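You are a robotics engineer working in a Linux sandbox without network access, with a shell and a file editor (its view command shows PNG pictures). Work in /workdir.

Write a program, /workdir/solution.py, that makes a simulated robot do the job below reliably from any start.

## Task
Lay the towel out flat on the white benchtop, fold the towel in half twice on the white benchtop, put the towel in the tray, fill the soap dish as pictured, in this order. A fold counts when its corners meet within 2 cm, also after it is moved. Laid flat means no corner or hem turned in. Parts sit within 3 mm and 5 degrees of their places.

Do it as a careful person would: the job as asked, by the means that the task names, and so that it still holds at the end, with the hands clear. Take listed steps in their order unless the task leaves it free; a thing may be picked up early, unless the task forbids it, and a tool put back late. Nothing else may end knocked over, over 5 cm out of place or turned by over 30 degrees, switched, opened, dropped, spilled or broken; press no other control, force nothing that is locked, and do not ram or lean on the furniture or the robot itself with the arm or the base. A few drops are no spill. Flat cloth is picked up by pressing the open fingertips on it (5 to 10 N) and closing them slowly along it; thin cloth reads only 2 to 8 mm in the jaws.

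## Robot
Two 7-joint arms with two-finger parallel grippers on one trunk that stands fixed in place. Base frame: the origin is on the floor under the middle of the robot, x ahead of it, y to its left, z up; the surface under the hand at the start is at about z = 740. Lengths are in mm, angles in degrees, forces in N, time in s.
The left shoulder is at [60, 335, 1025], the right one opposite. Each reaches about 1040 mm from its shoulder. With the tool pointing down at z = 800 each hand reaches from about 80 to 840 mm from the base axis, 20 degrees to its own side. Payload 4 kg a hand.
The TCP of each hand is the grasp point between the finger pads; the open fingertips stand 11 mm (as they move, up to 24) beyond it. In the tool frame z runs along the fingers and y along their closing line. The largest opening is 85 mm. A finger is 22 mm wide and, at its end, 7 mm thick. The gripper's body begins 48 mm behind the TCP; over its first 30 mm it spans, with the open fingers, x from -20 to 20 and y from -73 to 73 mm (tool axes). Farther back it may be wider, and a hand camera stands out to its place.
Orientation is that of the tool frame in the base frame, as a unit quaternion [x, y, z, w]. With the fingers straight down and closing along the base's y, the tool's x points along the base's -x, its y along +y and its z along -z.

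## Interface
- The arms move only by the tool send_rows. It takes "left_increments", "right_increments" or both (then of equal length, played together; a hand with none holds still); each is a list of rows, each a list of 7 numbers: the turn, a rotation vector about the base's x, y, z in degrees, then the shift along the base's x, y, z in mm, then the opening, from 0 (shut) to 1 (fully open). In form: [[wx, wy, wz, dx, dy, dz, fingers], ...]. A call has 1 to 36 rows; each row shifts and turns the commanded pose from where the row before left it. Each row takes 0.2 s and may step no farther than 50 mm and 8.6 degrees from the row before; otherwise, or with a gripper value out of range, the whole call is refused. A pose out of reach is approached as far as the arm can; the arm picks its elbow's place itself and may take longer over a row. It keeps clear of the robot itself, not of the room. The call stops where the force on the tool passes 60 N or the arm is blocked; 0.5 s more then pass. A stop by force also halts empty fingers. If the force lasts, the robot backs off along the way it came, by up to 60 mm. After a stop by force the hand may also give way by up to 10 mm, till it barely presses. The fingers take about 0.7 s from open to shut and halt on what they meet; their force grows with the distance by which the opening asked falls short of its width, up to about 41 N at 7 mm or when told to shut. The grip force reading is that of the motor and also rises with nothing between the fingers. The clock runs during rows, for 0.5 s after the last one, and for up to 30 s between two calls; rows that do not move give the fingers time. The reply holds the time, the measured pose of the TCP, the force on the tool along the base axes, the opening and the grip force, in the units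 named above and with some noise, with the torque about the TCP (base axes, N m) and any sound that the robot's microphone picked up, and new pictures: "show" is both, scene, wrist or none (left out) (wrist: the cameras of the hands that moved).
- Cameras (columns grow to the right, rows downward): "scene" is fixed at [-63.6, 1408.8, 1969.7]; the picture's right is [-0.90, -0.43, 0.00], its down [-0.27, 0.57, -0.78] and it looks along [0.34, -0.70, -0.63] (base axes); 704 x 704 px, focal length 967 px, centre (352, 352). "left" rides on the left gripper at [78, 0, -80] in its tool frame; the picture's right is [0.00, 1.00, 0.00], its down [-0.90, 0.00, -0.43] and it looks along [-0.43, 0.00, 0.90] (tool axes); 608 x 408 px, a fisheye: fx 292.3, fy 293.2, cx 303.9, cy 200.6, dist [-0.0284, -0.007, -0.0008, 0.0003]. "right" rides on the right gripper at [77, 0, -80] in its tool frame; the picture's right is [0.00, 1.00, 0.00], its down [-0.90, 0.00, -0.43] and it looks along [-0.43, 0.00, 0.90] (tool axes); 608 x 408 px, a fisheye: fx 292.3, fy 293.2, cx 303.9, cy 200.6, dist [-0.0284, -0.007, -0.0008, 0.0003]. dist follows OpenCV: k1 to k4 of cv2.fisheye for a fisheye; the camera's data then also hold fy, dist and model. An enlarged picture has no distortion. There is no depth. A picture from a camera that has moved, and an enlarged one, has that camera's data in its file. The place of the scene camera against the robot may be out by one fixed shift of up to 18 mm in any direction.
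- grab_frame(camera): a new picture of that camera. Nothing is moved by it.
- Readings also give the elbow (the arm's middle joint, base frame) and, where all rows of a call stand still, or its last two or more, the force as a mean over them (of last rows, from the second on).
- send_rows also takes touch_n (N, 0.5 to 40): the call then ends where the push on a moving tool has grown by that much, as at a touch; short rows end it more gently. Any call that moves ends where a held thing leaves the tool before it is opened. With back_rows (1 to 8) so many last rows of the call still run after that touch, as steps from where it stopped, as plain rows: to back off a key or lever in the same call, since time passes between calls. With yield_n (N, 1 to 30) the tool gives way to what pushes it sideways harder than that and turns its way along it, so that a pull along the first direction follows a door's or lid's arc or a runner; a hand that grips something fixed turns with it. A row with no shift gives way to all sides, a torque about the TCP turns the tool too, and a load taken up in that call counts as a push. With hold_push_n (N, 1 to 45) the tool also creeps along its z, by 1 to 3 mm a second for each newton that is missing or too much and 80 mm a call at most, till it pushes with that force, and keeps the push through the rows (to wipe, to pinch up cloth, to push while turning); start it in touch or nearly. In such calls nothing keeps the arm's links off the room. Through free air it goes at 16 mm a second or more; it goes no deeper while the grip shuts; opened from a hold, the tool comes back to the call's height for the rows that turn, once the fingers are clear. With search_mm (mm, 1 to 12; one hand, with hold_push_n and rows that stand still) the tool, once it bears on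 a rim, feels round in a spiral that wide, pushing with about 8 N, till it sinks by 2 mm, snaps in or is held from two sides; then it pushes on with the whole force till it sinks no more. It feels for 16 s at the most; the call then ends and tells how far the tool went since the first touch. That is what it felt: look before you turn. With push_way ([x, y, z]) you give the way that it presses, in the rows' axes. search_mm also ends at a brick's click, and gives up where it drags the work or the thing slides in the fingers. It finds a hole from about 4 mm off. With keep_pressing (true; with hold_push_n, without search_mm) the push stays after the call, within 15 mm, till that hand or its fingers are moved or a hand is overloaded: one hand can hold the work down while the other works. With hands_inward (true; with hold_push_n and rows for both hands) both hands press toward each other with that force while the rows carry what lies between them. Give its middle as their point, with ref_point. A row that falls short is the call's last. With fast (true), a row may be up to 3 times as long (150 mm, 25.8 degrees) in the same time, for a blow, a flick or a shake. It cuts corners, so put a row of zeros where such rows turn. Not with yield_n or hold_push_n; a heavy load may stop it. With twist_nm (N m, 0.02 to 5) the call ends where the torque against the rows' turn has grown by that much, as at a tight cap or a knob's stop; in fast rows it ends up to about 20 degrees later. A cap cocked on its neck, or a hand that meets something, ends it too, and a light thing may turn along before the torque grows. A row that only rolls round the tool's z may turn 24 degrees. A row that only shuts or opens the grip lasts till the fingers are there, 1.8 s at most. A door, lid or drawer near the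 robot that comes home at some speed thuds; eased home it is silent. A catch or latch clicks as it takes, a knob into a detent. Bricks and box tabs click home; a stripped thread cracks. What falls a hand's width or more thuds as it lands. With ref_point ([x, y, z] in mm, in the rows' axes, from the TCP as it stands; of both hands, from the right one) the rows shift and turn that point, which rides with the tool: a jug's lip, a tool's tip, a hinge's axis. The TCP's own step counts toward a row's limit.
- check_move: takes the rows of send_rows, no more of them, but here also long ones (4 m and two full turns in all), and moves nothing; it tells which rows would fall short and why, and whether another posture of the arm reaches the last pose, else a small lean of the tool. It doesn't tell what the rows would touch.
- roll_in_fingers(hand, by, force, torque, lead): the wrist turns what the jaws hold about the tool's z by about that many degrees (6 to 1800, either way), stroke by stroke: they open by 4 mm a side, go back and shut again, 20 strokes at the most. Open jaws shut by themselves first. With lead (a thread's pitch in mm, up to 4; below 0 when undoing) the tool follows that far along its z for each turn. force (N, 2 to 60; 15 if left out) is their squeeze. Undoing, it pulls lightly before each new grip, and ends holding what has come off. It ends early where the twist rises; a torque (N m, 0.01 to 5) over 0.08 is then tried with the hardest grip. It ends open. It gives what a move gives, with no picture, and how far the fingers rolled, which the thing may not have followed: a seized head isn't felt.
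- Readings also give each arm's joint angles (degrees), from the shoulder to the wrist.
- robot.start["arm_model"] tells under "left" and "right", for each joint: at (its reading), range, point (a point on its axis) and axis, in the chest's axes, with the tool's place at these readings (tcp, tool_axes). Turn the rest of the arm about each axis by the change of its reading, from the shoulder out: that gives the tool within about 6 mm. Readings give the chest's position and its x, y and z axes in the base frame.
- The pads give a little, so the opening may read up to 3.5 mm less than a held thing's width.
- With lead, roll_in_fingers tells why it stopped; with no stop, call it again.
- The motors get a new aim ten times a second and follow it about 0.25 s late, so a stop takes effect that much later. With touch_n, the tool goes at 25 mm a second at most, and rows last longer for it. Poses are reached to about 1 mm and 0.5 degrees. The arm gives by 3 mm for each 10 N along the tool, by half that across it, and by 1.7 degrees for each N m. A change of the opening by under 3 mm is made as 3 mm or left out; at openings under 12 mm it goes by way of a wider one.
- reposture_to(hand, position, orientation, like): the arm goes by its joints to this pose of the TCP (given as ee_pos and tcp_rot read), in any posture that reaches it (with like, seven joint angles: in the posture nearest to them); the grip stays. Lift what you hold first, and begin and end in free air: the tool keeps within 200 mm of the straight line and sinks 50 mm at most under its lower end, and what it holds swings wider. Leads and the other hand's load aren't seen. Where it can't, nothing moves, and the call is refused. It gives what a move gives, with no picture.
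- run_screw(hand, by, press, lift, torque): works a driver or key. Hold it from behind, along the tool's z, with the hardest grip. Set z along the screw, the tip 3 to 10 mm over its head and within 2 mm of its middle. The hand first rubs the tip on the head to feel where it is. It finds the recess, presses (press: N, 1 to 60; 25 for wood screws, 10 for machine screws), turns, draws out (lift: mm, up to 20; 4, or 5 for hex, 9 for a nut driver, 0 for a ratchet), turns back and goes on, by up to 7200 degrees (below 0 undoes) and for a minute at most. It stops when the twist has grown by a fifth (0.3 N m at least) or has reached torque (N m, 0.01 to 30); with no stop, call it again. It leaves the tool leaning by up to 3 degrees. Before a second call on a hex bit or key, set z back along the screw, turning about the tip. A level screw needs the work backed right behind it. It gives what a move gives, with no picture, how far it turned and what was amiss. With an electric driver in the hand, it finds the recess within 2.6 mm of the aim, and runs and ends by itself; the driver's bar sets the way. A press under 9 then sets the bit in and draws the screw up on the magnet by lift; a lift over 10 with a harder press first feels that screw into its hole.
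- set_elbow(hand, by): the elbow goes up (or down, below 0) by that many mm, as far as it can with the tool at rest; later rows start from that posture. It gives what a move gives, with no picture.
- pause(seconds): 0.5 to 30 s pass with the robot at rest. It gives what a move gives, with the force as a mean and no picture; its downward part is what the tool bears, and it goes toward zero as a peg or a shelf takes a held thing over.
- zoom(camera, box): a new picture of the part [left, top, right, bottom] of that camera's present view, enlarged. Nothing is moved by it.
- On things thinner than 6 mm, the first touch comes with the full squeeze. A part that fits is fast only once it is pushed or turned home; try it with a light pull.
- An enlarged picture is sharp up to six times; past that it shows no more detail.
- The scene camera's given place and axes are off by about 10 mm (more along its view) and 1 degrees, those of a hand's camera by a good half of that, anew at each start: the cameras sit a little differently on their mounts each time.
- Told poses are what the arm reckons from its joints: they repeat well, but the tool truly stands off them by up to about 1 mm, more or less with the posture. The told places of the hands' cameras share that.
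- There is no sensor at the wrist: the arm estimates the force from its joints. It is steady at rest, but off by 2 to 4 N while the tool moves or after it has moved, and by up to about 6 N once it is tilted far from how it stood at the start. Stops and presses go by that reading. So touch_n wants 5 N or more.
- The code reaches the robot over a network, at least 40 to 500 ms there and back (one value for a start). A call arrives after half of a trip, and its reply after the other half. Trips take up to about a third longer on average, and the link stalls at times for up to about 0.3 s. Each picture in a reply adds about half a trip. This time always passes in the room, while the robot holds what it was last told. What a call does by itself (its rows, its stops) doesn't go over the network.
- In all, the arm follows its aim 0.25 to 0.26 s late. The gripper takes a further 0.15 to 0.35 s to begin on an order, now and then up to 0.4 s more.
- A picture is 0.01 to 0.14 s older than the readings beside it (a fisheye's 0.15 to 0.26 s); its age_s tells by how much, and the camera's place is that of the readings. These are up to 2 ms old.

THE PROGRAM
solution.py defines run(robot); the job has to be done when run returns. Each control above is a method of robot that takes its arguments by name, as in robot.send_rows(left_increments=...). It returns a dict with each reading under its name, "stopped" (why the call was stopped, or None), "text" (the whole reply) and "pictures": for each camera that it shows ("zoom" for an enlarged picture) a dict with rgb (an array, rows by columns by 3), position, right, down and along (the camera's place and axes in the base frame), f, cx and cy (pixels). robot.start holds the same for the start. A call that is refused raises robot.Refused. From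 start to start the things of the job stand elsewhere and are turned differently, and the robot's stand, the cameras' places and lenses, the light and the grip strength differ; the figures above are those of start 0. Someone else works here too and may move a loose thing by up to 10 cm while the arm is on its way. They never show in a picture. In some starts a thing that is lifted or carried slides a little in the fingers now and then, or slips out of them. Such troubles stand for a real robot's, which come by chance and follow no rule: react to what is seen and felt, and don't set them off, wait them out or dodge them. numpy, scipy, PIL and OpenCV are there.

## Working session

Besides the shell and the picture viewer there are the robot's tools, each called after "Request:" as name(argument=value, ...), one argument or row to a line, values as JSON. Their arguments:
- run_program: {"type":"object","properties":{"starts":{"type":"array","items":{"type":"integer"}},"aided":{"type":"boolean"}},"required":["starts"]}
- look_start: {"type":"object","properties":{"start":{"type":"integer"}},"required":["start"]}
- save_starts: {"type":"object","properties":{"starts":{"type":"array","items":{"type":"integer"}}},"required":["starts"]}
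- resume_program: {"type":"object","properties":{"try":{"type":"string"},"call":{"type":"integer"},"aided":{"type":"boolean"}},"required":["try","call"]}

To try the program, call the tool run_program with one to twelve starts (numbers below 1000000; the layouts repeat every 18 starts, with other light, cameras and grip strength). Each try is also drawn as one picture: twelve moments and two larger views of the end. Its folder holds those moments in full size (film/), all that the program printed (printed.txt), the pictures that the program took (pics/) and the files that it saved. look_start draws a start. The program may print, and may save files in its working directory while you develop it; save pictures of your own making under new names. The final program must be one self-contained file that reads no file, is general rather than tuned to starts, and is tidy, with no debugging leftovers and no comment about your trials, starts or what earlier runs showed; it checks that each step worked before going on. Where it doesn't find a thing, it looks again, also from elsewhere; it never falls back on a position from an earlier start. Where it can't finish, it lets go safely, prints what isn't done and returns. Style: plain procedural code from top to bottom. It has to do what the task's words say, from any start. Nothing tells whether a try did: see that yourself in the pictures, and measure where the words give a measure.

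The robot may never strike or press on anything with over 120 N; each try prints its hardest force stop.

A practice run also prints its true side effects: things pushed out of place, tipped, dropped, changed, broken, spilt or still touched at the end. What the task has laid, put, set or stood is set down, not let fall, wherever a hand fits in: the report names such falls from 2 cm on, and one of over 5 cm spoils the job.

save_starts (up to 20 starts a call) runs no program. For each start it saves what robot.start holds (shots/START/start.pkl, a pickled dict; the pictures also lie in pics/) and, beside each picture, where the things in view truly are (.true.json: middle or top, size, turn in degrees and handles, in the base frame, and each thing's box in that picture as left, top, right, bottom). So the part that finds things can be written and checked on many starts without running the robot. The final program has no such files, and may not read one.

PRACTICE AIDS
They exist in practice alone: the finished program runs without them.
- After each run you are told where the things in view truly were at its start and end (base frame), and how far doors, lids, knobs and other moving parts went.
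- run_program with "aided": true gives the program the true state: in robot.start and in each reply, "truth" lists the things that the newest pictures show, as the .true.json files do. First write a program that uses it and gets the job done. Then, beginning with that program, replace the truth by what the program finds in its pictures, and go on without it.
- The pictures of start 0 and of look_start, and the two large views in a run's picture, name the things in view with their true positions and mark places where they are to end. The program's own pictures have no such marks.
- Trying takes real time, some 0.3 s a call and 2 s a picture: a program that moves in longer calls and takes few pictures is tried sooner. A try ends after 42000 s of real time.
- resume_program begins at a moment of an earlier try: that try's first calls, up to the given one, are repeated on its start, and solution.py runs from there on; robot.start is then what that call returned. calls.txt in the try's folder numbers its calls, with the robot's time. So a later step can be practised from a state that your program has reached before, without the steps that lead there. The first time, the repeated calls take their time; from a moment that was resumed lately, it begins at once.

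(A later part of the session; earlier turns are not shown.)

```bash
cd /workdir && cat src/d_towel.py
```

```text
# ---------------------------------------------------------------- the towel

def work_middle():
    return vec(S['edge'] + 170, S['left end'] - 255)


def see_towel(place=None):
    """The towel's outline, its tips and its bounding rectangle."""
    clear_view()
    place = work_middle() if place is None else place
    low, high = vec(S['edge'] - 40, place[1] - 440), vec(S['edge'] + 520, place[1] + 520)
    for height in (320, 450):
        pictures = look_down(place, height)
        whole, near = (plan_view(picture, low, high, 4, 1.0) for picture in pictures)
        view = np.where(np.isnan(near), whole, near)
        outline = biggest_outline(cloth_mask(cv2.GaussianBlur(view, (0, 0), 1.0)), low, 1.0)
        if outline is not None and cv2.contourArea(outline) > 8000:
            edges = np.hypot(*slopes(view, 1.2))
            S['towel'], S['picture'], S['view'] = outline, pictures[0], (view, low)
            return dict(fit_rectangle(outline), outline=outline, corners=find_corners(outline, edges[..., 2], low),
                        edges=edges.max(-1), low=low)
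    raise GiveUp('the towel is not to be seen')


def holds_cloth(hand):
    return S['asked'][hand] == 0 and width_of(hand) > 0.9


def check_holds(hands):
    for hand in hands:
        if not holds_cloth(hand):
            raise Mishap(f'the {hand} hand does not hold the towel')


def pinch(spots, height, leans=None):
    """Press open fingertips on the cloth and close them. A spot is (place, yaw, opening, slide while closing)."""
    other = {hand: next((spots[h][0] for h in spots if h != hand), None) for hand in spots}
    level = leans is None
    leans = leans or {hand: lean_at(hand, spots[hand][0], other[hand]) for hand in spots}
    goals = {hand: (vec(*place, height), yaw, leans[hand], width, level)
             for hand, (place, yaw, width, _) in spots.items()}
    apart = {hand: (tip + vec(0, 70 * SIDE[hand] * (len(spots) - 1), 60), *rest) for hand, (tip, *rest) in goals.items()}
    if len(spots) == 2 and length(other['left'] - other['right']) < 170:
        travel(apart, clear=90)
        move({hand: [(*hand_pose(hand, *goal), None)] for hand, goal in goals.items()}, step=30)
    else:
        travel(goals, clear=90)
    for hand in spots:
        for _ in range(3):
            shift([hand], vec(0, 0, -4 - tip_of(hand)[2]), step=5, touch_n=6)
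            if tip_of(hand)[2] < 22:
                break
    shut = {hand: [(pose(hand)[0] + vec(*spots[hand][3], 0), None, 0)] for hand in spots}
    if move(shut, rows=7, rest=2, hold_push_n=12, push_way=DOWN):
        grip(spots, 0, rows=2, rest=2)
    check_holds(spots)


def corner_spot(hand, corner, way, later_turn=0.0, deeper=0.0):
    """How to pinch a corner with the fingers closing along the hem that runs the given way."""
    hem = max(corner['legs'], key=lambda leg: leg @ way)
    inward = across(hem) * np.sign(across(hem) @ corner['inward'])
    width = PINCH + deeper
    place = corner['point'] + hem * (6 + width / 2) + inward * (INSET + deeper / 2)
    return place, yaw_to_close(hand, place, hem, later_turn), width, hem * (width / 2 - 3)


def carry(stations, step=45.0, **options):
    """Take held cloth through stations, each a dict of hand: (tip, yaw)."""
    paths = {hand: [] for hand in stations[0]}
    for station in stations:
        for hand, (tip, yaw) in station.items():
            other = next((station[h][0] for h in station if h != hand), None)
            paths[hand].append((*hand_pose(hand, tip, yaw, lean_at(hand, tip, other)), None))
    stopped = move(paths, step, **options)
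    check_holds(paths)
    return stopped


def release(hands, outward=0):
    """Open and rise. With outward, the hands part as they open, which smooths out what they had gathered."""
    slide = PINCH / 2 * outward
    move({hand: [(pose(hand)[0] + [0, SIDE[hand] * slide, 0], None, PINCH + 4)] for hand in hands},
         rows=5, rest=1)
    shift(hands, vec(0, 0, 50), step=20)


def clear_view():
    """The left hand goes out of the way, unless it holds the towel."""
    if not holds_cloth('left') and length(tip_of('left') - parked('left')[0]) > 50:
        travel({'left': parked('left')})


def laying_curve(hang, drag, last):
    """The path that keeps hanging cloth taut as it lands: how far the grip is from its goal, and how high."""
    curve = [(hang + drag, hang + 5)]
    for share in (0.03, 0.1, 0.2, 0.35, 0.5, 0.7):
        pull, hanging = 0.8 * share * hang, (1 - share) * hang
        ahead = share * hang + pull * np.arcsinh(hanging / pull)
        height = np.hypot(hanging, pull) - pull
        curve.append((hang - ahead + drag * height / hang, max(height, last + 8)))
    return curve + [(0, last)]


def draw_flat(holds, way, hang, drag, last=7.0):
    """Lower hanging cloth while drawing it along way. A hold is a hand's last place and its yaw."""
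    def station(back, height):
        return {hand: (vec(*(place - way * back), height), yaw) for hand, (place, yaw) in holds.items()}

    carry([station(hang + drag + 15, hang + 55), station(hang + drag + 15, hang + 30)], 35)
    carry([station(*point) for point in laying_curve(hang, drag, last)], 30)


def farthest_tip(towel, place):
    return max(towel['corners'], key=lambda corner: length(corner['point'] - place) + 25 * corner['sure'])


def draw_out(corner, misses):
    """Hang the towel from the left hand and draw it out, so that its lowest corner lies bare. The hand holds on."""
    travel({'right': parked('right')})
    sideways = across(corner['point'] - SHOULDER['left'][:2])
    hem = max(corner['legs'], key=lambda leg: abs(leg @ sideways))
    pinch({'left': corner_spot('left', corner, hem, deeper=min(8 * misses, 24))}, 65)
    start, yaw, middle = tip_of('left'), yaw_of('left'), work_middle()
    carry([{'left': (start + [0, 0, 60], yaw)}, {'left': (vec(*(start[:2] + middle) / 2, 260), yaw)},
           {'left': (vec(*middle, 500), 150)}])
    draw_flat({'left': (vec(middle[0], S['left end'] + 130), 150)}, vec(0, 1), DIAGONAL - 30, 85, last=42)


def lay_by_two(hang, way, widest, top):
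    """Hang the towel from both hands, pull it taut between them, and draw it out along way."""
    left, right = tip_of('left')[:2], tip_of('right')[:2]
    start, bearing = (left + right) / 2, heading(left - right)
    turn = wrap(90 - bearing)
    yaws = {hand: yaw_of(hand) for hand in HANDS}
    slack = min(length(left - right), widest - 40) - 15

    def holds(middle, share, apart):
        return {hand: (middle + SIDE[hand] * apart / 2 * along(bearing + turn * share), yaws[hand] + turn * share)
                for hand in HANDS}

    def station(middle, height, share):
        return {hand: (vec(*place, height), yaw) for hand, (place, yaw) in holds(middle, share, slack).items()}

    carry([station(start, 60, 0), station((start + work_middle()) / 2, top / 2, 0)]
          + [station(work_middle(), top, share) for share in np.linspace(0, 1, 2 + int(abs(turn) / 30))])
    taut = shift(['right'], vec(0, slack - widest, 0), step=5, touch_n=6)
    span = length(tip_of('left') - tip_of('right')) - (14 if taut else 0)
    end = vec(S['edge'] + (300 if way[0] > 0 else 317 - hang), work_middle()[1])
    draw_flat(holds(end, 1, span), way, hang, 100 if way[0] > 0 else 35)
    return span


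def spread(corners, places):
    """Pinch these ends of a long hem (the left hand may hold its end already) and lay the towel out from it."""
    hem = unit(places['left'] - places['right'])
    turn = wrap(90 - heading(hem))
    surest = max(corners.values(), key=lambda corner: corner['sure'])
    way = vec(np.sign(across(hem) @ surest['inward']), 0)
    top = SHORT + 40 if len(corners) == 2 and min(c['sure'] for c in corners.values()) > 0.3 else 440
    pinch({hand: corner_spot(hand, corner, -SIDE[hand] * hem, turn) for hand, corner in corners.items()}, 25)
    lay_by_two(SHORT - INSET, way, LONG - 45, top)
    S['drawn'], S['let go'] = way[0], tip_of('left')[:2]
    release(HANDS, 1)


def untangle(towel, misses):
    """Find a corner, then the one opposite, then one next to them, and lay the towel out by a long hem."""
    tips = [corner for corner in towel['corners'] if within_grasp(corner)] or towel['corners']
    near = [corner for corner in tips if length(corner['point'] - SHOULDER['left'][:2]) < 830] or tips
    tail = max(near, key=lambda corner: corner['sure'] + 0.0005 * corner['point'][1]
               - 0.4 * (length(corner['point'] - S['let go']) < 80))
    for _ in range(3):
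        if holds_cloth('left'):
            release(['left'])
        draw_out(tail, misses)
        held = tip_of('left')[:2]
        tail = farthest_tip(see_towel(), held)
        if length(tail['point'] - held) > 385:
            break
    pinch({'right': corner_spot('right', tail, unit(held - tail['point']))}, 25)
    lay_by_two(240, vec(-1, 0), DIAGONAL - 48, 380)
    held, other = tip_of('left')[:2], tip_of('right')[:2]
    release(['right'])
    towel = see_towel()
    tips = [corner for corner in towel['corners'] if corner['sure'] > 0.25 and corner['point'][0] > held[0] + 110]

    def hem_end(corner):
        return max((held, other), key=lambda end: length(end - corner['point']))

    apex = max(tips, key=lambda c: edge_share(towel, c['point'], hem_end(c)) + 0.2 * c['sure'], default=None)
    if apex and hem_end(apex) is held:
        spread({'right': apex}, {'left': held, 'right': apex['point']})
        return
    S['let go'] = held
    release(['left'])
    if apex:
        tail = min(towel['corners'], key=lambda corner: length(corner['point'] - other + (0, 30)) - 130 * corner['sure'])
        spread({'left': apex, 'right': tail}, {'left': apex['point'], 'right': tail['point']})


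def four_corners(towel):
    """The tips nearest to the corners of the bounding rectangle, in turn round it, starting along a long side."""
    u, v = towel['way'] * towel['size'][1] / 2, across(towel['way']) * towel['size'][0] / 2
    return [min(towel['corners'], key=lambda corner: length(corner['point'] - towel['middle'] - place))
            for place in (u + v, v - u, -u - v, u - v)]


def is_flat(towel):
    corners = four_corners(towel)
    sides = [length(a['point'] - b['point']) for a, b in zip(corners, corners[1:] + corners[:1])]
    return (cv2.contourArea(towel['outline']) > 0.935 * SHORT * LONG and all(c['square'] for c in corners)
            and all(0.92 * full < side < full + 8 for side, full in zip(sides, (LONG, SHORT) * 2)))


def within_grasp(corner):
    """Whether a corner lies on the bare bench, clear of the tray."""
    point = corner['point']
    return (S['edge'] + 2 < point[0] < S['edge'] + 370
            and cv2.pointPolygonTest(tray_outline(), tuple(map(float, point)), True) < -12)


def best_hem(towel):
    """The two bare corners that most surely end a long hem, by hand, or None. Not the hem held last, if it can be helped."""
    corners = [corner for corner in towel['corners'] if within_grasp(corner)]
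    hems = []
    for a in corners:
        for b in corners:
            hem = a['point'] - b['point']
            straight = min(max(leg @ unit(hem) * sign for leg in c['legs']) for c, sign in ((a, -1), (b, 1)))
            if hem[1] > 0 and straight > 0.93 and LONG - 45 < length(hem) < LONG + 6:
                fresh = (a['inward'][0] + b['inward'][0]) * S['drawn'] > 0
                bare = min(edge_share(towel, a['point'], b['point']), edge_share(towel, b['point'], a['point']))
                hems.append((min(a['sure'], b['sure']) * bare ** 3 * (2.5 if fresh else 1), {'left': a, 'right': b}))
    merit, hem = max(hems, key=lambda hem: hem[0], default=(0, None))
    return hem if merit > 0.2 else None


def put_towel_down():
    """After a mishap: whichever hands still hold the towel lay it on the bench and let go."""
    holding = [hand for hand in HANDS if holds_cloth(hand)]
    empty = [hand for hand in HANDS if hand not in holding]
    if empty:
        grip(empty, 50, rows=2)
        travel({hand: parked(hand) for hand in empty})
    if holding:
        middle = np.mean([tip_of(hand) for hand in holding], axis=0)
        if middle[2] > 30 or middle[1] > S['left end']:
            shift(holding, vec(0, 0, max(0, 120 - middle[2])), step=30, touch_n=25)
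            shift(holding, vec(*(work_middle() - middle[:2]), 0), step=30, touch_n=25)
            shift(holding, vec(0, 0, 30 - min(tip_of(hand)[2] for hand in holding)), step=30, touch_n=25)
        release(holding)
    for hand in HANDS:
        unwind(hand)


# ---------------------------------------------------------------- folding

def turn_over(starts, goals, way, yaws, width, leans=None):
    """Pinch a hem with both hands, closing across it, and turn it over along way until the hands are at their goals."""
    slanted = leans and {hand: leans[hand] - way * 3 * (hand == 'right') for hand in HANDS}
    pinch({hand: (starts[hand] + way * (4 + width / 2), yaws[hand], width, way * (width / 2 - 4)) for hand in HANDS},
          20, slanted)
    starts = {hand: tip_of(hand)[:2] for hand in HANDS}
    top = 0.45 * length(goals['left'] - starts['left']) + 10

    def station(hand, share, height):
        lean = leans[hand] + way * 10 * share if leans else vec(0, 0)
        place = starts[hand] + (goals[hand] - starts[hand]) * share
        return (*hand_pose(hand, vec(*place, height), yaws[hand], lean, level=not leans), None)

    for arc, step in ((((0.04, 40), (0.25, 0.8 * top), (0.5, top)), 25), (((0.75, 0.7 * top), (0.95, 38), (1, 18)), 20)):
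        move({hand: [station(hand, *point) for point in arc] for hand in HANDS}, step)
        check_holds(HANDS)
    grip(HANDS, width - 2, rows=5, rest=1)
    move({hand: [(pose(hand)[0] - pose(hand)[1].apply([0, 0, 60]), None, None)] for hand in HANDS}, 12)
    move({hand: [(pose(hand)[0] + vec(-40, 40 * SIDE[hand], 50), None, None)] for hand in HANDS})


def lies_square(towel):
    """Whether the flat towel lies with its long hems along the bench's front, and with room round them."""
    depths = [corner['point'][0] - S['edge'] for corner in four_corners(towel)]
    return abs(towel['way'][0]) < 0.26 and 0 < min(depths) and max(depths) < 350


def fold_lengthwise(towel):
    """Turn the near hem over onto the far one."""
    corners = sorted((corner['point'] for corner in four_corners(towel)), key=lambda point: point[0])
    near, far = (sorted(pair, key=lambda point: point[1]) for pair in (corners[:2], corners[2:]))
    hem, far_hem = unit(near[1] - near[0]), unit(far[1] - far[0])
    way, half = -across(far_hem), length(near[1] - near[0]) / 2 - 18
    starts = {hand: np.mean(near, 0) + hem * SIDE[hand] * half for hand in HANDS}
    goals = {hand: np.mean(far, 0) + far_hem * (SIDE[hand] * half - SHEAR) - way * SHORT_OF['first'] for hand in HANDS}
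    turn_over(starts, goals, way, {hand: yaw_to_close(hand, starts[hand], way) for hand in HANDS}, PINCH)


def folding_leans(middle):
    """How far the hands lean back for folding a strip that lies here, and by how much the arms then stay within reach."""
    def margin(leans):
        fingers = {(hand, y): Rotation.from_rotvec([lead, leans[hand], 0], degrees=True).apply(DOWN)
                   for hand in HANDS for y, lead in ((175, 0), (-160, 10))}
        return min(reach_margin(hand, vec(*(middle + (-53 * SIDE[hand], y)), BENCH + 10) - 25 * way, way)
                   for (hand, y), way in fingers.items())

    choices = [{'right': far, 'left': far - apart} for apart in (34, 26) for far in (6, 10, 3, 0, -3)]
    leans = max(choices, key=lambda leans: min(margin(leans), 12))
    return leans, margin(leans)


def folding_place():
    """Where the strip is to lie: near the front edge and the tray, as far as both arms reach it."""
    places = [vec(S['edge'] + 92 + dx, S['left end'] - 220 - dy) for dy in range(0, 100, 10) for dx in range(0, 80, 10)]
    return max(places, key=lambda place: min(folding_leans(place)[1], 6))


def press_on(spots):
    """Set open fingertips on the folded towel. A spot is (place, yaw, opening)."""
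    travel({hand: (vec(*place, 40), yaw, lean_at(hand, place), width, True)
            for hand, (place, yaw, width) in spots.items()}, clear=75)
    for hand in spots:
        if not shift([hand], vec(0, 0, -44), step=5, touch_n=6):
            raise Mishap(f'the {hand} hand feels nothing under it')


def slide_towel(places, goals, way, turn=0.0):
    """Press on the towel at places, with the fingers open along way, and slide it over the bench."""
    press_on({hand: (place, yaw_to_close(hand, place, way), 70) for hand, place in places.items()})
    spin = Rotation.from_euler('z', turn, degrees=True)
    move({hand: [(pose(hand)[0] + vec(*(goals[hand] - places[hand]), 0), spin * pose(hand)[1], None)] for hand in places},
         step=12, hold_push_n=5, push_way=DOWN)
    shift(places, vec(0, 0, 80), step=20)


def slide_strip(towel):
    way = towel['way'] * np.sign(towel['way'][1])
    slide_towel({hand: towel['middle'] + SIDE[hand] * way * 140 for hand in HANDS},
                {hand: folding_place() + (0, SIDE[hand] * 140) for hand in HANDS}, way, 90 - heading(way))


def line_end(towel, start, way):
    """Where a line from a point on the towel leaves its outline."""
    points = start + np.arange(0, 420.0)[:, None] * way
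    return ([start] + [p for p in points if cv2.pointPolygonTest(towel['outline'], tuple(map(float, p)), False) > 0])[-1]


def fold_across(towel):
    """Turn the strip's left end over onto its right end. The right hand is at the loose hems, the left at the crease."""
    way = -towel['way'] * np.sign(towel['way'][1])

    def end(hand, lengthwise):
        outward = -SIDE[hand] * across(way)
        return line_end(towel, line_end(towel, towel['middle'] + lengthwise * 165, outward) - outward * 22, lengthwise)

    leans = folding_leans(towel['middle'])[0]
    turn_over({hand: end(hand, -way) for hand in HANDS},
              {hand: end(hand, way) + across(way) * 2 - way * SHORT_OF[hand] for hand in HANDS}, way,
              {hand: 270 + heading(way) for hand in HANDS}, 44, {hand: across(way) * leans[hand] for hand in HANDS})
    S['loose'] = unit(way + across(way))


# ---------------------------------------------------------------- the tray

def sweep(first, last, press):
    """The left hand presses on the cloth while its jaws go from one opening to another."""
    here = pose('left')[0]
    path = [(here + vec(0, 0, finger_reach(width) - finger_reach(first)), None, width)
            for width in np.linspace(first, last, 15)[1:]]
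    if move({'left': path}, rest=2, hold_push_n=press, push_way=DOWN):
        grip(['left'], last, rows=3, rest=2)


def gather_stack(place, yaw):
    """Gather all four layers between the left fingers. A gather that is too thin is smoothed out and made again."""
    for press in (16, 20, 24):
        press_on({'left': (place, yaw, 85)})
        sweep(85, 0, press)
        if width_of('left') > 16.5 or press == 24:
            break
        sweep(16, 85, 5)
    check_holds(['left'])


def loose_corner(towel):
    """The corner of the twice folded towel where its four corners lie, and the ways of its long and short side there."""
    ways = [way * np.sign(way @ S['loose']) for way in (towel['way'], across(towel['way']))]
    return towel['middle'] + ways[0] * towel['size'][1] / 2 + ways[1] * towel['size'][0] / 2, *ways


def see_tray():
    """Look at the tray, and at the towel in or beside it."""
    towel = see_towel(S['tray'][0] - (60, 180))
    S['tray'] = find_tray(S['picture'], S['tray'][0] - 300, S['tray'][0] + 300) or S['tray']
    return towel


def put_in_tray(towel):
    """Gather the towel beside its loose corners, draw it into the tray and smooth the gather out again."""
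    corner, lengthwise, crosswise = loose_corner(towel)
    place = corner - 66 * lengthwise - 34 * crosswise
    beyond = length(place - SHOULDER['left'][:2]) - 700
    if beyond > 0:
        slide_towel({'right': towel['middle']}, {'right': towel['middle'] + (0, 1.4 * beyond + 25)}, lengthwise)
        return
    see_tray()
    turn = wrap(S['tray'][1] - heading(lengthwise))
    way = unit(0.64 * lengthwise + 0.77 * crosswise)
    goal_way = along(heading(way) + turn)
    end = S['tray'][0] + 36 * along(heading(lengthwise) + turn) + 34 * along(heading(crosswise) + turn)
    yaw = yaw_to_close('left', place, lengthwise, turn)
    travel({'right': parked('right')})
    gather_stack(place, yaw)
    S['loose'], S['towel at'] = goal_way, 'tray'

    def station(place, height, share=1):
        return (*hand_pose('left', vec(*place, height), yaw + turn * share), None)

    start = end - goal_way * 155
    move({'left': [station(place - way * back, height, 0) for back, height in ((10, 60), (50, 140), (80, 245))]
          + [station((place - way * 80 + start) / 2, 255, 0.5), station(start, 250)]}, 25)
    check_holds(['left'])
    move({'left': [station(end + goal_way * (15 - back), height + 14) for back, height in laying_curve(160, 10, 40)]}, 20)
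    move({'left': [station(end + goal_way * 7, 40), station(end, 32)]}, 10)
    for opening in (16, 45):
        shift(['left'], vec(0, 0, 4 - tip_of('left')[2]), step=5, touch_n=6)
        sweep(opening, 85, 5)
        move({'left': [(pose('left')[0] + [0, 0, 40], None, None), (None, None, 45)]}, rows=2, rest=2)
    shift(['left'], vec(0, 0, 70))


def has_size(towel, shortest, longest):
    """Whether the towel's outline is a well filled rectangle with sides between these."""
    return (np.all(shortest < towel['size']) and np.all(towel['size'] < longest)
            and cv2.contourArea(towel['outline']) > 0.85 * np.prod(towel['size']))


def lies_in_tray(towel):
    middle, bearing = S['tray']
    reach = np.abs((towel['outline'] - middle) @ np.c_[along(bearing), across(along(bearing))]).max(0)
    return np.all(reach < (134, 109))


def put_towel_away():
    """Look at the towel and do the step that it is ready for. A step that went wrong leads back to laying it flat."""
    folds, misses = 0, 0
    for _ in range(ROUNDS):
        try:
            towel = see_tray() if S['towel at'] == 'tray' else see_towel()
            if folds == 2 and has_size(towel, (144, 190), (178, 226)):
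                if lies_in_tray(towel):
                    return
                put_in_tray(towel)
            elif folds >= 1 and has_size(towel, (144, 385), (174, 420)):
                if abs(towel['way'][0]) > 0.15 or length(towel['middle'] - folding_place()) > 25:
                    slide_strip(towel)
                else:
                    folds = 2
                    fold_across(towel)
            elif is_flat(towel) and lies_square(towel):
                folds = 1
                fold_lengthwise(towel)
            else:
                folds, S['towel at'] = 0, 'bench'
                hem = best_hem(towel)
                if hem:
                    spread(hem, {hand: corner['point'] for hand, corner in hem.items()})
                else:
                    untangle(towel, misses)
            misses = 0
        except Mishap:
            misses += 1
            put_towel_down()
    raise GiveUp('the towel is not folded and in the tray')
```

```bash
cd /workdir && cat src/c_parts.py; cat dev/dbg.py dev/x1.py dev/st.py dev/x5b.py
```

```text
# ---------------------------------------------------------------- the soap dish's parts

def tray_outline():
    middle, bearing = S['tray']
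    u = along(bearing)
    return np.float32([middle + 138 * a * u + 113 * b * across(u) for a, b in ((1, 1), (1, -1), (-1, -1), (-1, 1))])


def room_at(place, without):
    """Distance from a place to the nearest other part, or to the towel."""
    gaps = [length(place - other) - PARTS[name]['radius'] for name, other in S['parts'].items() if name != without]
    return min(gaps + [-cv2.pointPolygonTest(S['towel'], tuple(map(float, place)), True)])


def best_grip(name, places):
    """The yaw and turn that reach all these places and leave the fingers and the camera most room."""
    def merit(yaw, turn):
        fingers = turn.apply([0, 0, 1])
        if not all(within_reach('right', vec(*place, BENCH + z), fingers) for place in places for z in (30, 120)):
            return -1000
        out = PARTS[name]['grip'] / 2 + 14
        room = min(room_at(place + sign * out * along(yaw + 90), name) for place in places for sign in (1, -1))
        camera = max(place[0] - 100 * along(yaw)[0] for place in places) - S['edge']
        return min(room, 28) - 0.2 * max(0, camera - 380) - 57 * length(fingers[:2]) - abs(yaw - 180) / 100

    return max(((yaw, hand_pose('right', (*place, height), yaw, level=True)[1]) for yaw in range(75, 286, 15)
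                for place in places for height in (0, 110)), key=lambda choice: merit(*choice))


def hover_camera(place, yaw, height, width):
    """Hold the right camera straight over a place and take the whole view."""
    travel({'right': (vec(*(place + 78 * along(yaw)), height), yaw, vec(0, 0), width, False)}, clear=95)
    return photo()


def measure(whole, name, guess, lift=0.0, within=35):
    """The exact middle of a part that should lie near guess, or None."""
    picture = close_up(whole, guess, PARTS[name]['rim'] + lift, 80)
    place, fit = spot_part(picture, name, guess - within, guess + within, 0.7, lift)
    if fit < (0.15 if name == 'loofah' else 0.3):
        return None
    place, share = fit_rim(picture, name, place, lift)
    return place if share > 0.5 else None


def pick_part(name, goal):
    """Grip a part by its top. Gives the yaw, and how far the middle of the part's foot is from the TCP."""
    part = PARTS[name]
    yaw, turn = best_grip(name, [S['parts'][name], goal])
    wide = min(part['grip'] + 16, 85)
    place = measure(hover_camera(S['parts'][name], yaw, 110, wide), name, S['parts'][name])
    if place is None:
        raise Mishap(f'the {name} is not where it was')
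    S['parts'][name] = place
    fingers = turn.apply([0, 0, finger_reach(part['grip'])])
    position = vec(*place, BENCH + part['hold']) - fingers
    move({'right': [(position + [0, 0, 95], turn, wide), (position + [0, 0, 56 - part['hold']], turn, wide)]})
    if move({'right': [(position, turn, wide)]}, step=5, touch_n=10):
        raise Mishap(f'the fingers met something beside the {name}')
    grip(['right'], part['grip'] - part['squeeze'], rows=3, rest=3)
    S['held'] = name
    check_part()
    return yaw, vec(*place, BENCH) - pose('right')[0]


def check_part():
    """A hard part keeps the jaws wider than asked for as long as it is between them."""
    name = S['held']
    empty = name != 'loofah' and width_of('right') < S['asked']['right'] + 1.5
    if empty or 'left the tool' in str(S['reply']['stopped']):
        S['held'] = None
        raise Mishap(f'the {name} is not in the fingers')


def clearance(name, start, goal):
    """How high a part must be lifted to pass what lies between two places."""
    path = np.linspace(start, goal, 40)
    heights = [PARTS[other]['height'] + 12 for other, place in S['parts'].items() if other != name
               and np.linalg.norm(path - place, axis=1).min() < PARTS[name]['radius'] + PARTS[other]['radius'] + 16]
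    on_towel = max(cv2.pointPolygonTest(S['towel'], tuple(map(float, p)), True) for p in path[8:]) > -45
    return max(heights + [85 if on_towel else 10])


def carry_part(offset, goal, lift):
    """Take the held part's foot over a place, at this height above the bench."""
    here = pose('right')[0]
    there = vec(*goal, BENCH + lift) - offset
    try:
        move({'right': [(vec(*here[:2], max(here[2], there[2])), None, None),
                        (vec(*there[:2], max(here[2], there[2])), None, None), (there, None, None)]}, step=25)
    finally:
        check_part()


def offset_in_hand(name, offset):
    """Where the held part really sits in the fingers; it may have slid or been lost."""
    foot = pose('right')[0] + offset
    place = measure(photo(), name, foot[:2], foot[2] - BENCH, 12)
    if place is None:
        raise Mishap(f'the {name} is not seen in the fingers')
    return vec(*place, foot[2]) - pose('right')[0]


def let_go_of_part():
    """Open and rise; a part that is still held is first set down where there is room."""
    name, S['held'] = S['held'], None
    if name and tip_of('right')[2] > PARTS[name]['hold'] + 3:
        place = free_place(name, S['right end'] + 450, tip_of('right')[:2])
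        here = tip_of('right')
        move({'right': [(pose('right')[0] + vec(*(spot - here[:2]), height - here[2]), None, None)
                        for spot, height in ((here[:2], 100), (place, 100), (place, PARTS[name]['hold'] + 20))]})
        shift(['right'], vec(0, 0, -20), step=4, touch_n=8)
        S['parts'][name] = place
    grip(['right'], min(85, width_of('right') + 14), rows=2, rest=2)
    shift(['right'], vec(0, 0, max(0, 100 - tip_of('right')[2])), step=30)


def move_part(name, goal):
    offset = pick_part(name, goal)[1]
    lift = clearance(name, S['parts'][name], goal)
    carry_part(offset, goal, lift)
    if shift(['right'], vec(0, 0, -lift), step=5, touch_n=8) and pose('right')[0][2] + offset[2] > BENCH + 9:
        check_part()
        raise Mishap(f'something lies where the {name} was to go')
    S['held'], S['parts'][name] = None, goal
    let_go_of_part()


def free_place(name, leftmost, near):
    """A roomy place on the bench for a part, no further left than leftmost."""
    places = [vec(x, y) for x in np.arange(S['edge'] + 45, S['edge'] + 311, 8)
              for y in np.arange(S['right end'] + 42, max(leftmost, S['right end'] + 43), 8)
              if length((x, y) - SHOULDER['right'][:2]) < 675
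              and (name == 'dish' or length((x, y) - S['dish home']) > 60)]
    places = sorted(places, key=lambda p: min(room_at(p, name), 65) - 0.01 * length(p - near) - 0.03 * p[1])
    return max(places[::-1][:200], key=lambda p: min(room_at(p, name), 65) - 0.1 * clearance(name, near, p))


def put_dish_back():
    home = S['dish home']
    for _ in range(5):
        find_parts()
        goal = max((home + r * along(a) for r in (0, 15, 30) for a in range(0, 360, 30)),
                   key=lambda p: min(room_at(p, 'dish'), 55))
        if length(S['parts']['dish'] - home) < 40 or room_at(goal, 'dish') < 42:
            return
        try:
            move_part('dish', goal)
        except Mishap:
            let_go_of_part()


def make_room():
    """Move parts that lie where the towel is to be spread to the right end of the bench."""
    limit = min(S['left end'] - 555, folding_place()[1] - 305)
    limits = {name: limit - 35 * (name == 'dish') for name in PARTS}
    for _ in range(12):
        inside = [name for name, place in S['parts'].items()
                  if place[1] > limits[name] + 8 and place[0] < S['edge'] + 410]
        if not inside:
            return
        name = 'dish' if 'dish' in inside else min(inside, key=lambda n: S['parts'][n][1])
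        try:
            move_part(name, free_place(name, limits[name], S['parts'][name]))
            if len(inside) == 1:
                find_parts()
        except Mishap:
            let_go_of_part()
            find_parts()
    raise GiveUp('no room could be made for the towel')


def insert_part(name):
    """Carry a part to the dish, lower it into the mouth and let go."""
    part, dish = PARTS[name], S['parts']['dish']
    yaw, offset = pick_part(name, dish)
    rim = BENCH + PARTS['dish']['rim']
    carry_part(offset, dish + 78 * along(yaw), rim + 30 - BENCH)
    dish = measure(photo(), 'dish', dish)
    if dish is None:
        raise Mishap('the dish is not where it was')
    S['parts']['dish'] = dish
    offset = offset_in_hand(name, offset)
    position = vec(*dish, rim) - offset
    move({'right': [(position + [0, 0, 25], None, None), (position + [0, 0, 5], None, None)]}, step=25)
    move({'right': [(position + [0, 0, 3], None, None)]})
    shift(['right'], vec(0, 0, -part['enters'] - 6), step=2, touch_n=7)
    entered = position[2] - pose('right')[0][2]
    if not part['enters'] - 2.5 < entered < part['enters'] + 2.5:
        raise Mishap(f'the {name} did not go into the dish')
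    if name == 'lid':
        shift(['right'], vec(0, 0, 0), rows=5, hold_push_n=12)
    else:
        shift(['right'], vec(0, 0, 1.5))
    S['held'] = None
    let_go_of_part()


def sits_in_dish(name):
    """Whether the part is seen in its seat: by its rim round the dish's middle, and the grid by its slats."""
    dish = S['parts']['dish']
    picture = close_up(hover_camera(dish, 180, 130, 85), dish, 50, 70)
    dish, fit = spot_part(picture, 'lid' if name == 'lid' else 'dish', dish - 12, dish + 12, 0.7,
                          PARTS['lid']['seat'] * (name == 'lid'))
    if name == 'lid':
        return fit > 0.42 and length(dish - S['parts']['dish']) < 8
    patch = np.nan_to_num(plan_view(picture, dish - 16, dish + 16, 17, 0.5))
    slats = np.median(np.abs(cv2.GaussianBlur(patch[..., 2], (0, 0), 2) - cv2.GaussianBlur(patch[..., 2], (0, 0), 6.3)))
    if name == 'grid':
        return fit > 0.2 and slats > 0.024 and np.median(patch[..., 1]) > 0.025
    return slats < 0.024 and spot_part(picture, name, dish - 8, dish + 8, 0.7, PARTS[name]['seat'])[1] > 0.42


def fit_part(name):
    for _ in range(6):
        try:
            insert_part(name)
        except Mishap:
            let_go_of_part()
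        if sits_in_dish(name):
            S['fitted'].append(name)
            del S['parts'][name]
            return
        find_parts()
    raise GiveUp(f'the {name} could not be put in')


# ======== dev harness
import pickle, traceback, functools
LOG = open('log.txt', 'w'); JL = open('joints.txt', 'w')
NM = {'soap': 'round soap', 'grid': 'drain grid', 'loofah': 'loofah pad', 'dish': 'soap dish', 'lid': 'dish lid'}
def fmt(v):
    if isinstance(v, dict): return '{' + ' '.join('%s:%s' % (k, fmt(x)) for k, x in v.items() if k not in ('rgb', 'outline', 'corners', 'legs', 'flaws', 'edges', 'low')) + '}' if 'rgb' not in v else 'pic'
    if isinstance(v, np.ndarray) and v.size > 12: return 'arr'
    if isinstance(v, (list, tuple, np.ndarray)): return '(' + ','.join(fmt(x) for x in v) + ')'
    if isinstance(v, (float, np.floating)): return '%.2f' % v if abs(v) < 3 else '%.1f' % v if abs(v) < 100 else '%.0f' % v
    if isinstance(v, Rotation): return 'R'
    return str(v)
def log(*a):
    LOG.write('%6.1f #%d ' % (S.get('reply', {}).get('clock', 0), CALLS[0]) + ' '.join(x if isinstance(x, str) else fmt(x) for x in a) + '\n'); LOG.flush()
ID = ['']; TRUTH = {}; CALLS = [0]; VIEWS = [0]
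class Spy:
    def __init__(self, robot): self.r = robot; self.start = robot.start; self.Refused = robot.Refused; self.see(robot.start)
    def see(self, r):
        for t in r.get('truth', []) or []: TRUTH[t['name']] = t
    def __getattr__(self, n):
        f = getattr(self.r, n)
        def g(**k):
            r = f(**k); self.see(r)
            if n != 'grab_frame': CALLS[0] += 1
            if 'left_joint angles' in r: JL.write('%d %s %s %s\n' % (CALLS[0], n, fmt(r['left_joint angles']), fmt(r['right_joint angles']))); JL.flush()
            if r.get('stopped') and 'touch_n' not in k: log('STOP', r['stopped'])
            return r
        return g
def hands():
    r = S['reply']
    return ' '.join('%s%s w%.1f F%s' % (h[0].upper(), fmt(tip_of(h)), width_of(h), fmt([int(x) for x in r[h + '_ft_force']])) for h in HANDS)
def spy(name, show_args=True, show_hands=False):
    f = globals()[name]
    def g(*a, **k):
        if show_args == 2: log('>', name, a)
        try: r = f(*a, **k)
        except Exception as e:
            if not getattr(e, 'seen', 0): log('!!', name, repr(e), hands(), S['reply']['left_joint angles'], S['reply']['right_joint angles']); e.seen = 1
            raise
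        if show_args != 2: log(name, a if show_args else '', '->', r, hands() if show_hands else '')
        return r
    globals()[name] = g
def towel_hook():
    f = globals()['see_towel']
    def g(*a, **k):
        t = f(*a, **k); view, low = S['view']; T = TRUTH.get('towel', {})
        G = np.nan_to_num(view); im = np.exp(np.stack([G[..., 2] - G[..., 1], G[..., 2], G[..., 2] + G[..., 0]], -1)) - 10
        im = im.clip(0, 255).astype(np.uint8)[::-1, ::-1].copy(); H, W = im.shape[:2]
        px = lambda p: (int(W - 1 - (p[1] - low[1])), int(H - 1 - (p[0] - low[0])))
        for i, c in enumerate(T.get('own_corners', [])): cv2.circle(im, px(c), 4, (255, 0, 0), 1); cv2.putText(im, 'c%d' % i + (' z%d' % (c[2] - 740) if c[2] > 745 else ''), (px(c)[0] + 6, px(c)[1] + 22), 0, .55, (255, 0, 0), 2)
        for c in t['corners']: cv2.putText(im, '%.2f' % c['sure'], (px(c['point'])[0] + 6, px(c['point'])[1] - 6), 0, .6, (0, 110, 0), 2)
        cv2.putText(im, '%s v%d t%d %s gap%.0f' % (ID[0], VIEWS[0], S['reply']['clock'], fmt(t['size']), t['gap']), (150, 25), 0, .8, (0, 0, 255), 2)
        cv2.imwrite('v%02d.jpg' % VIEWS[0], im[30:, 130:-100] if 0 else im[:, 130:-100])
        pickle.dump(dict(view=view.astype(np.float16), low=low, truth=T, left=tip_of('left'), holds=holds_cloth('left'), edge=S['edge'], tray=S['tray']), open('v%02d.pkl' % VIEWS[0], 'wb'))
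        log('VIEW', VIEWS[0], 'size', t['size'], 'gap', cv2.contourArea(t['outline']) / np.prod(t['size']), 'true', T.get('own_corners'), T.get('lies_open'), [(c['point'], c['sure']) for c in t['corners'] if c['sure'] > .1]); VIEWS[0] += 1
        return t
    globals()['see_towel'] = g
towel_hook()
for n in ['pinch', 'lay_by_two', 'is_flat']: spy(n, True, True)
for n in ['measure', 'fit_mount']: spy(n, n == 'measure')
for n in ['move_part', 'insert_part', 'spread', 'untangle', 'draw_out', 'put_towel_down', 'release', 'unwind']: spy(n, 2)
for n in ['pick_part', 'offset_in_hand']: spy(n, True, True)
spy('carry', False, True)
def layout(robot):
    p = np.array(robot.start['left_ee_pos'][:2])
    T = {t['name']: t for t in robot.start.get('truth', [])}
    if 'towel' not in T: return -1
    return {573:0, 638:1, 572:2, 570:3, 469:4, 444:5, 628:6, 538:7, 627:8, 532:9, 585:10, 555:11, 452:12, 513:13, 500:14, 554:15, 355:16, 511:17}.get(int(T['towel']['centre'][0]), -1)
SNAP = [0]
def snap(tag, half=85):
    sc = S.get('scene') or S.setdefault('scene', S['robot'].grab_frame(camera='scene')['pictures']['scene']); hs = [h for h in HANDS if S['asked'][h] < 60] or ['left']
    p = np.mean([tip_of(h) for h in hs], 0); p[2] = BENCH + p[2] / 2 + 20
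    r = np.array([sc['right'], sc['down'], sc['along']]) @ (p - sc['position']); c = np.clip(352 + sc['f'] * r[:2] / r[2], half, 704 - half)
    im = S['robot'].zoom(camera='scene', box=[int(c[0] - half), int(c[1] - half), int(c[0] + half), int(c[1] + half)])['pictures']['zoom']['rgb']
    im = cv2.resize(im[..., ::-1], (500, 500), interpolation=cv2.INTER_AREA); cv2.putText(im, '%s %d %s' % (ID[0], SNAP[0], tag), (5, 25), 0, .9, (0, 0, 255), 2)
    cv2.imwrite('s%02d.jpg' % SNAP[0], im); T = TRUTH.get('towel', {}); log('SNAP', SNAP[0], tag, T.get('own_corners'), T.get('lies_open'), hands(), S['reply']['left_joint angles'], S['reply']['right_joint angles']); SNAP[0] += 1
def snap_after(name):
    f = globals()[name]
    def g(*a, **k):
        r = f(*a, **k)
        if S.get('snap'): snap(name)
        return r
    globals()[name] = g

for n in ['fold_lengthwise', 'fold_across', 'put_in_tray', 'slide_towel']: spy(n, 2)
for n in ['sits_in_dish', 'lies_in_tray']: spy(n)
for n in ['sweep', 'turn_over']: spy(n, False, True)
_sw, _un, _away = sweep, untangle, put_towel_away
def sweep(a, b, p):
    if a < 50: snap('before%d' % a, 70)
    _sw(a, b, p)
def untangle(*a):
    if S['reply']['clock'] > 720: raise GiveUp('time')
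    _un(*a)
def put_towel_away():
    try: _away()
    except GiveUp as e: log('GAVE UP', repr(e)); print('towel:', e)
ROUNDS = 16
real_run, real_room = run, make_room
def make_room():
    log('ready', S['edge'], S['right end'], S['left end'], S['parts'], S['tray'], S['white'], S['mount']); real_room(); log('room', S['parts'])
def run(robot):
    ID[0] = 's%d' % layout(robot)
    try: real_run(Spy(robot))
    except Exception: log(traceback.format_exc()); raise
    log('END', {n: t.get('centre', t.get('middle', t.get('top'))) for n, t in TRUTH.items() if n in NM.values()})
STATES = {
 7: dict(edge=374, R=-462, L=256, mount=(5.7,-3.1,-5.0,0.30,0.49,0.61), white=(0.06,0.10), tray=((703,390),9.3), parts={'soap':(587,-416),'grid':(683,-415),'loofah':(539,-339),'dish':(434,-329),'lid':(808,-343)}),
 15: dict(edge=326, R=-414, L=296, mount=(-6.5,1.73,11.8,-0.12,0.16,0.13), white=(-0.01,0.05), tray=((520,444),16.6), parts={'soap':(628,-370),'grid':(412,-292),'loofah':(475,-346),'dish':(380,-370),'lid':(574,-288)}),
}
def restore(robot, k):
    d = STATES[k]; ID[0] = 's%d' % k
    S.update(robot=Spy(robot), reply=robot.start, asked={h: min(85., float(robot.start[h + '_width'])) for h in HANDS}, fitted=[], held=None, drawn=-1)
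    S.update({'edge': d['edge'], 'right end': d['R'], 'left end': d['L'], 'mount': vec(*d['mount']), 'white': vec(*d['white']), 'tray': (vec(*d['tray'][0]), d['tray'][1]), 'towel at': 'bench', 'let go': vec(0, 0)})
    S['parts'] = {n: vec(*p) for n, p in d['parts'].items()}; S['dish home'] = S['parts']['dish']
def tell(tag):
    S['robot'].zoom(camera='scene', box=[200, 200, 500, 500]); log('SNAP 0', tag, TRUTH['towel']['own_corners'], hands())
for n in ['sweep', 'turn_over']: spy(n, False, True)
_sw = sweep
def sweep(a, b, p):
    if a < 50: snap('landed', 70)
    _sw(a, b, p)
def run(robot):
    restore(robot, 7)
    try:
        t = see_towel(); fold_across(t)
        t = see_towel(); put_in_tray(t)
        t = see_tray(); log('in tray', lies_in_tray(t), S['tray'], t['middle'], t['way'])
    except Exception as e:
        log(traceback.format_exc(), hands(), S['reply']['left_joint angles'], S['reply']['right_joint angles']); print(repr(e))
```

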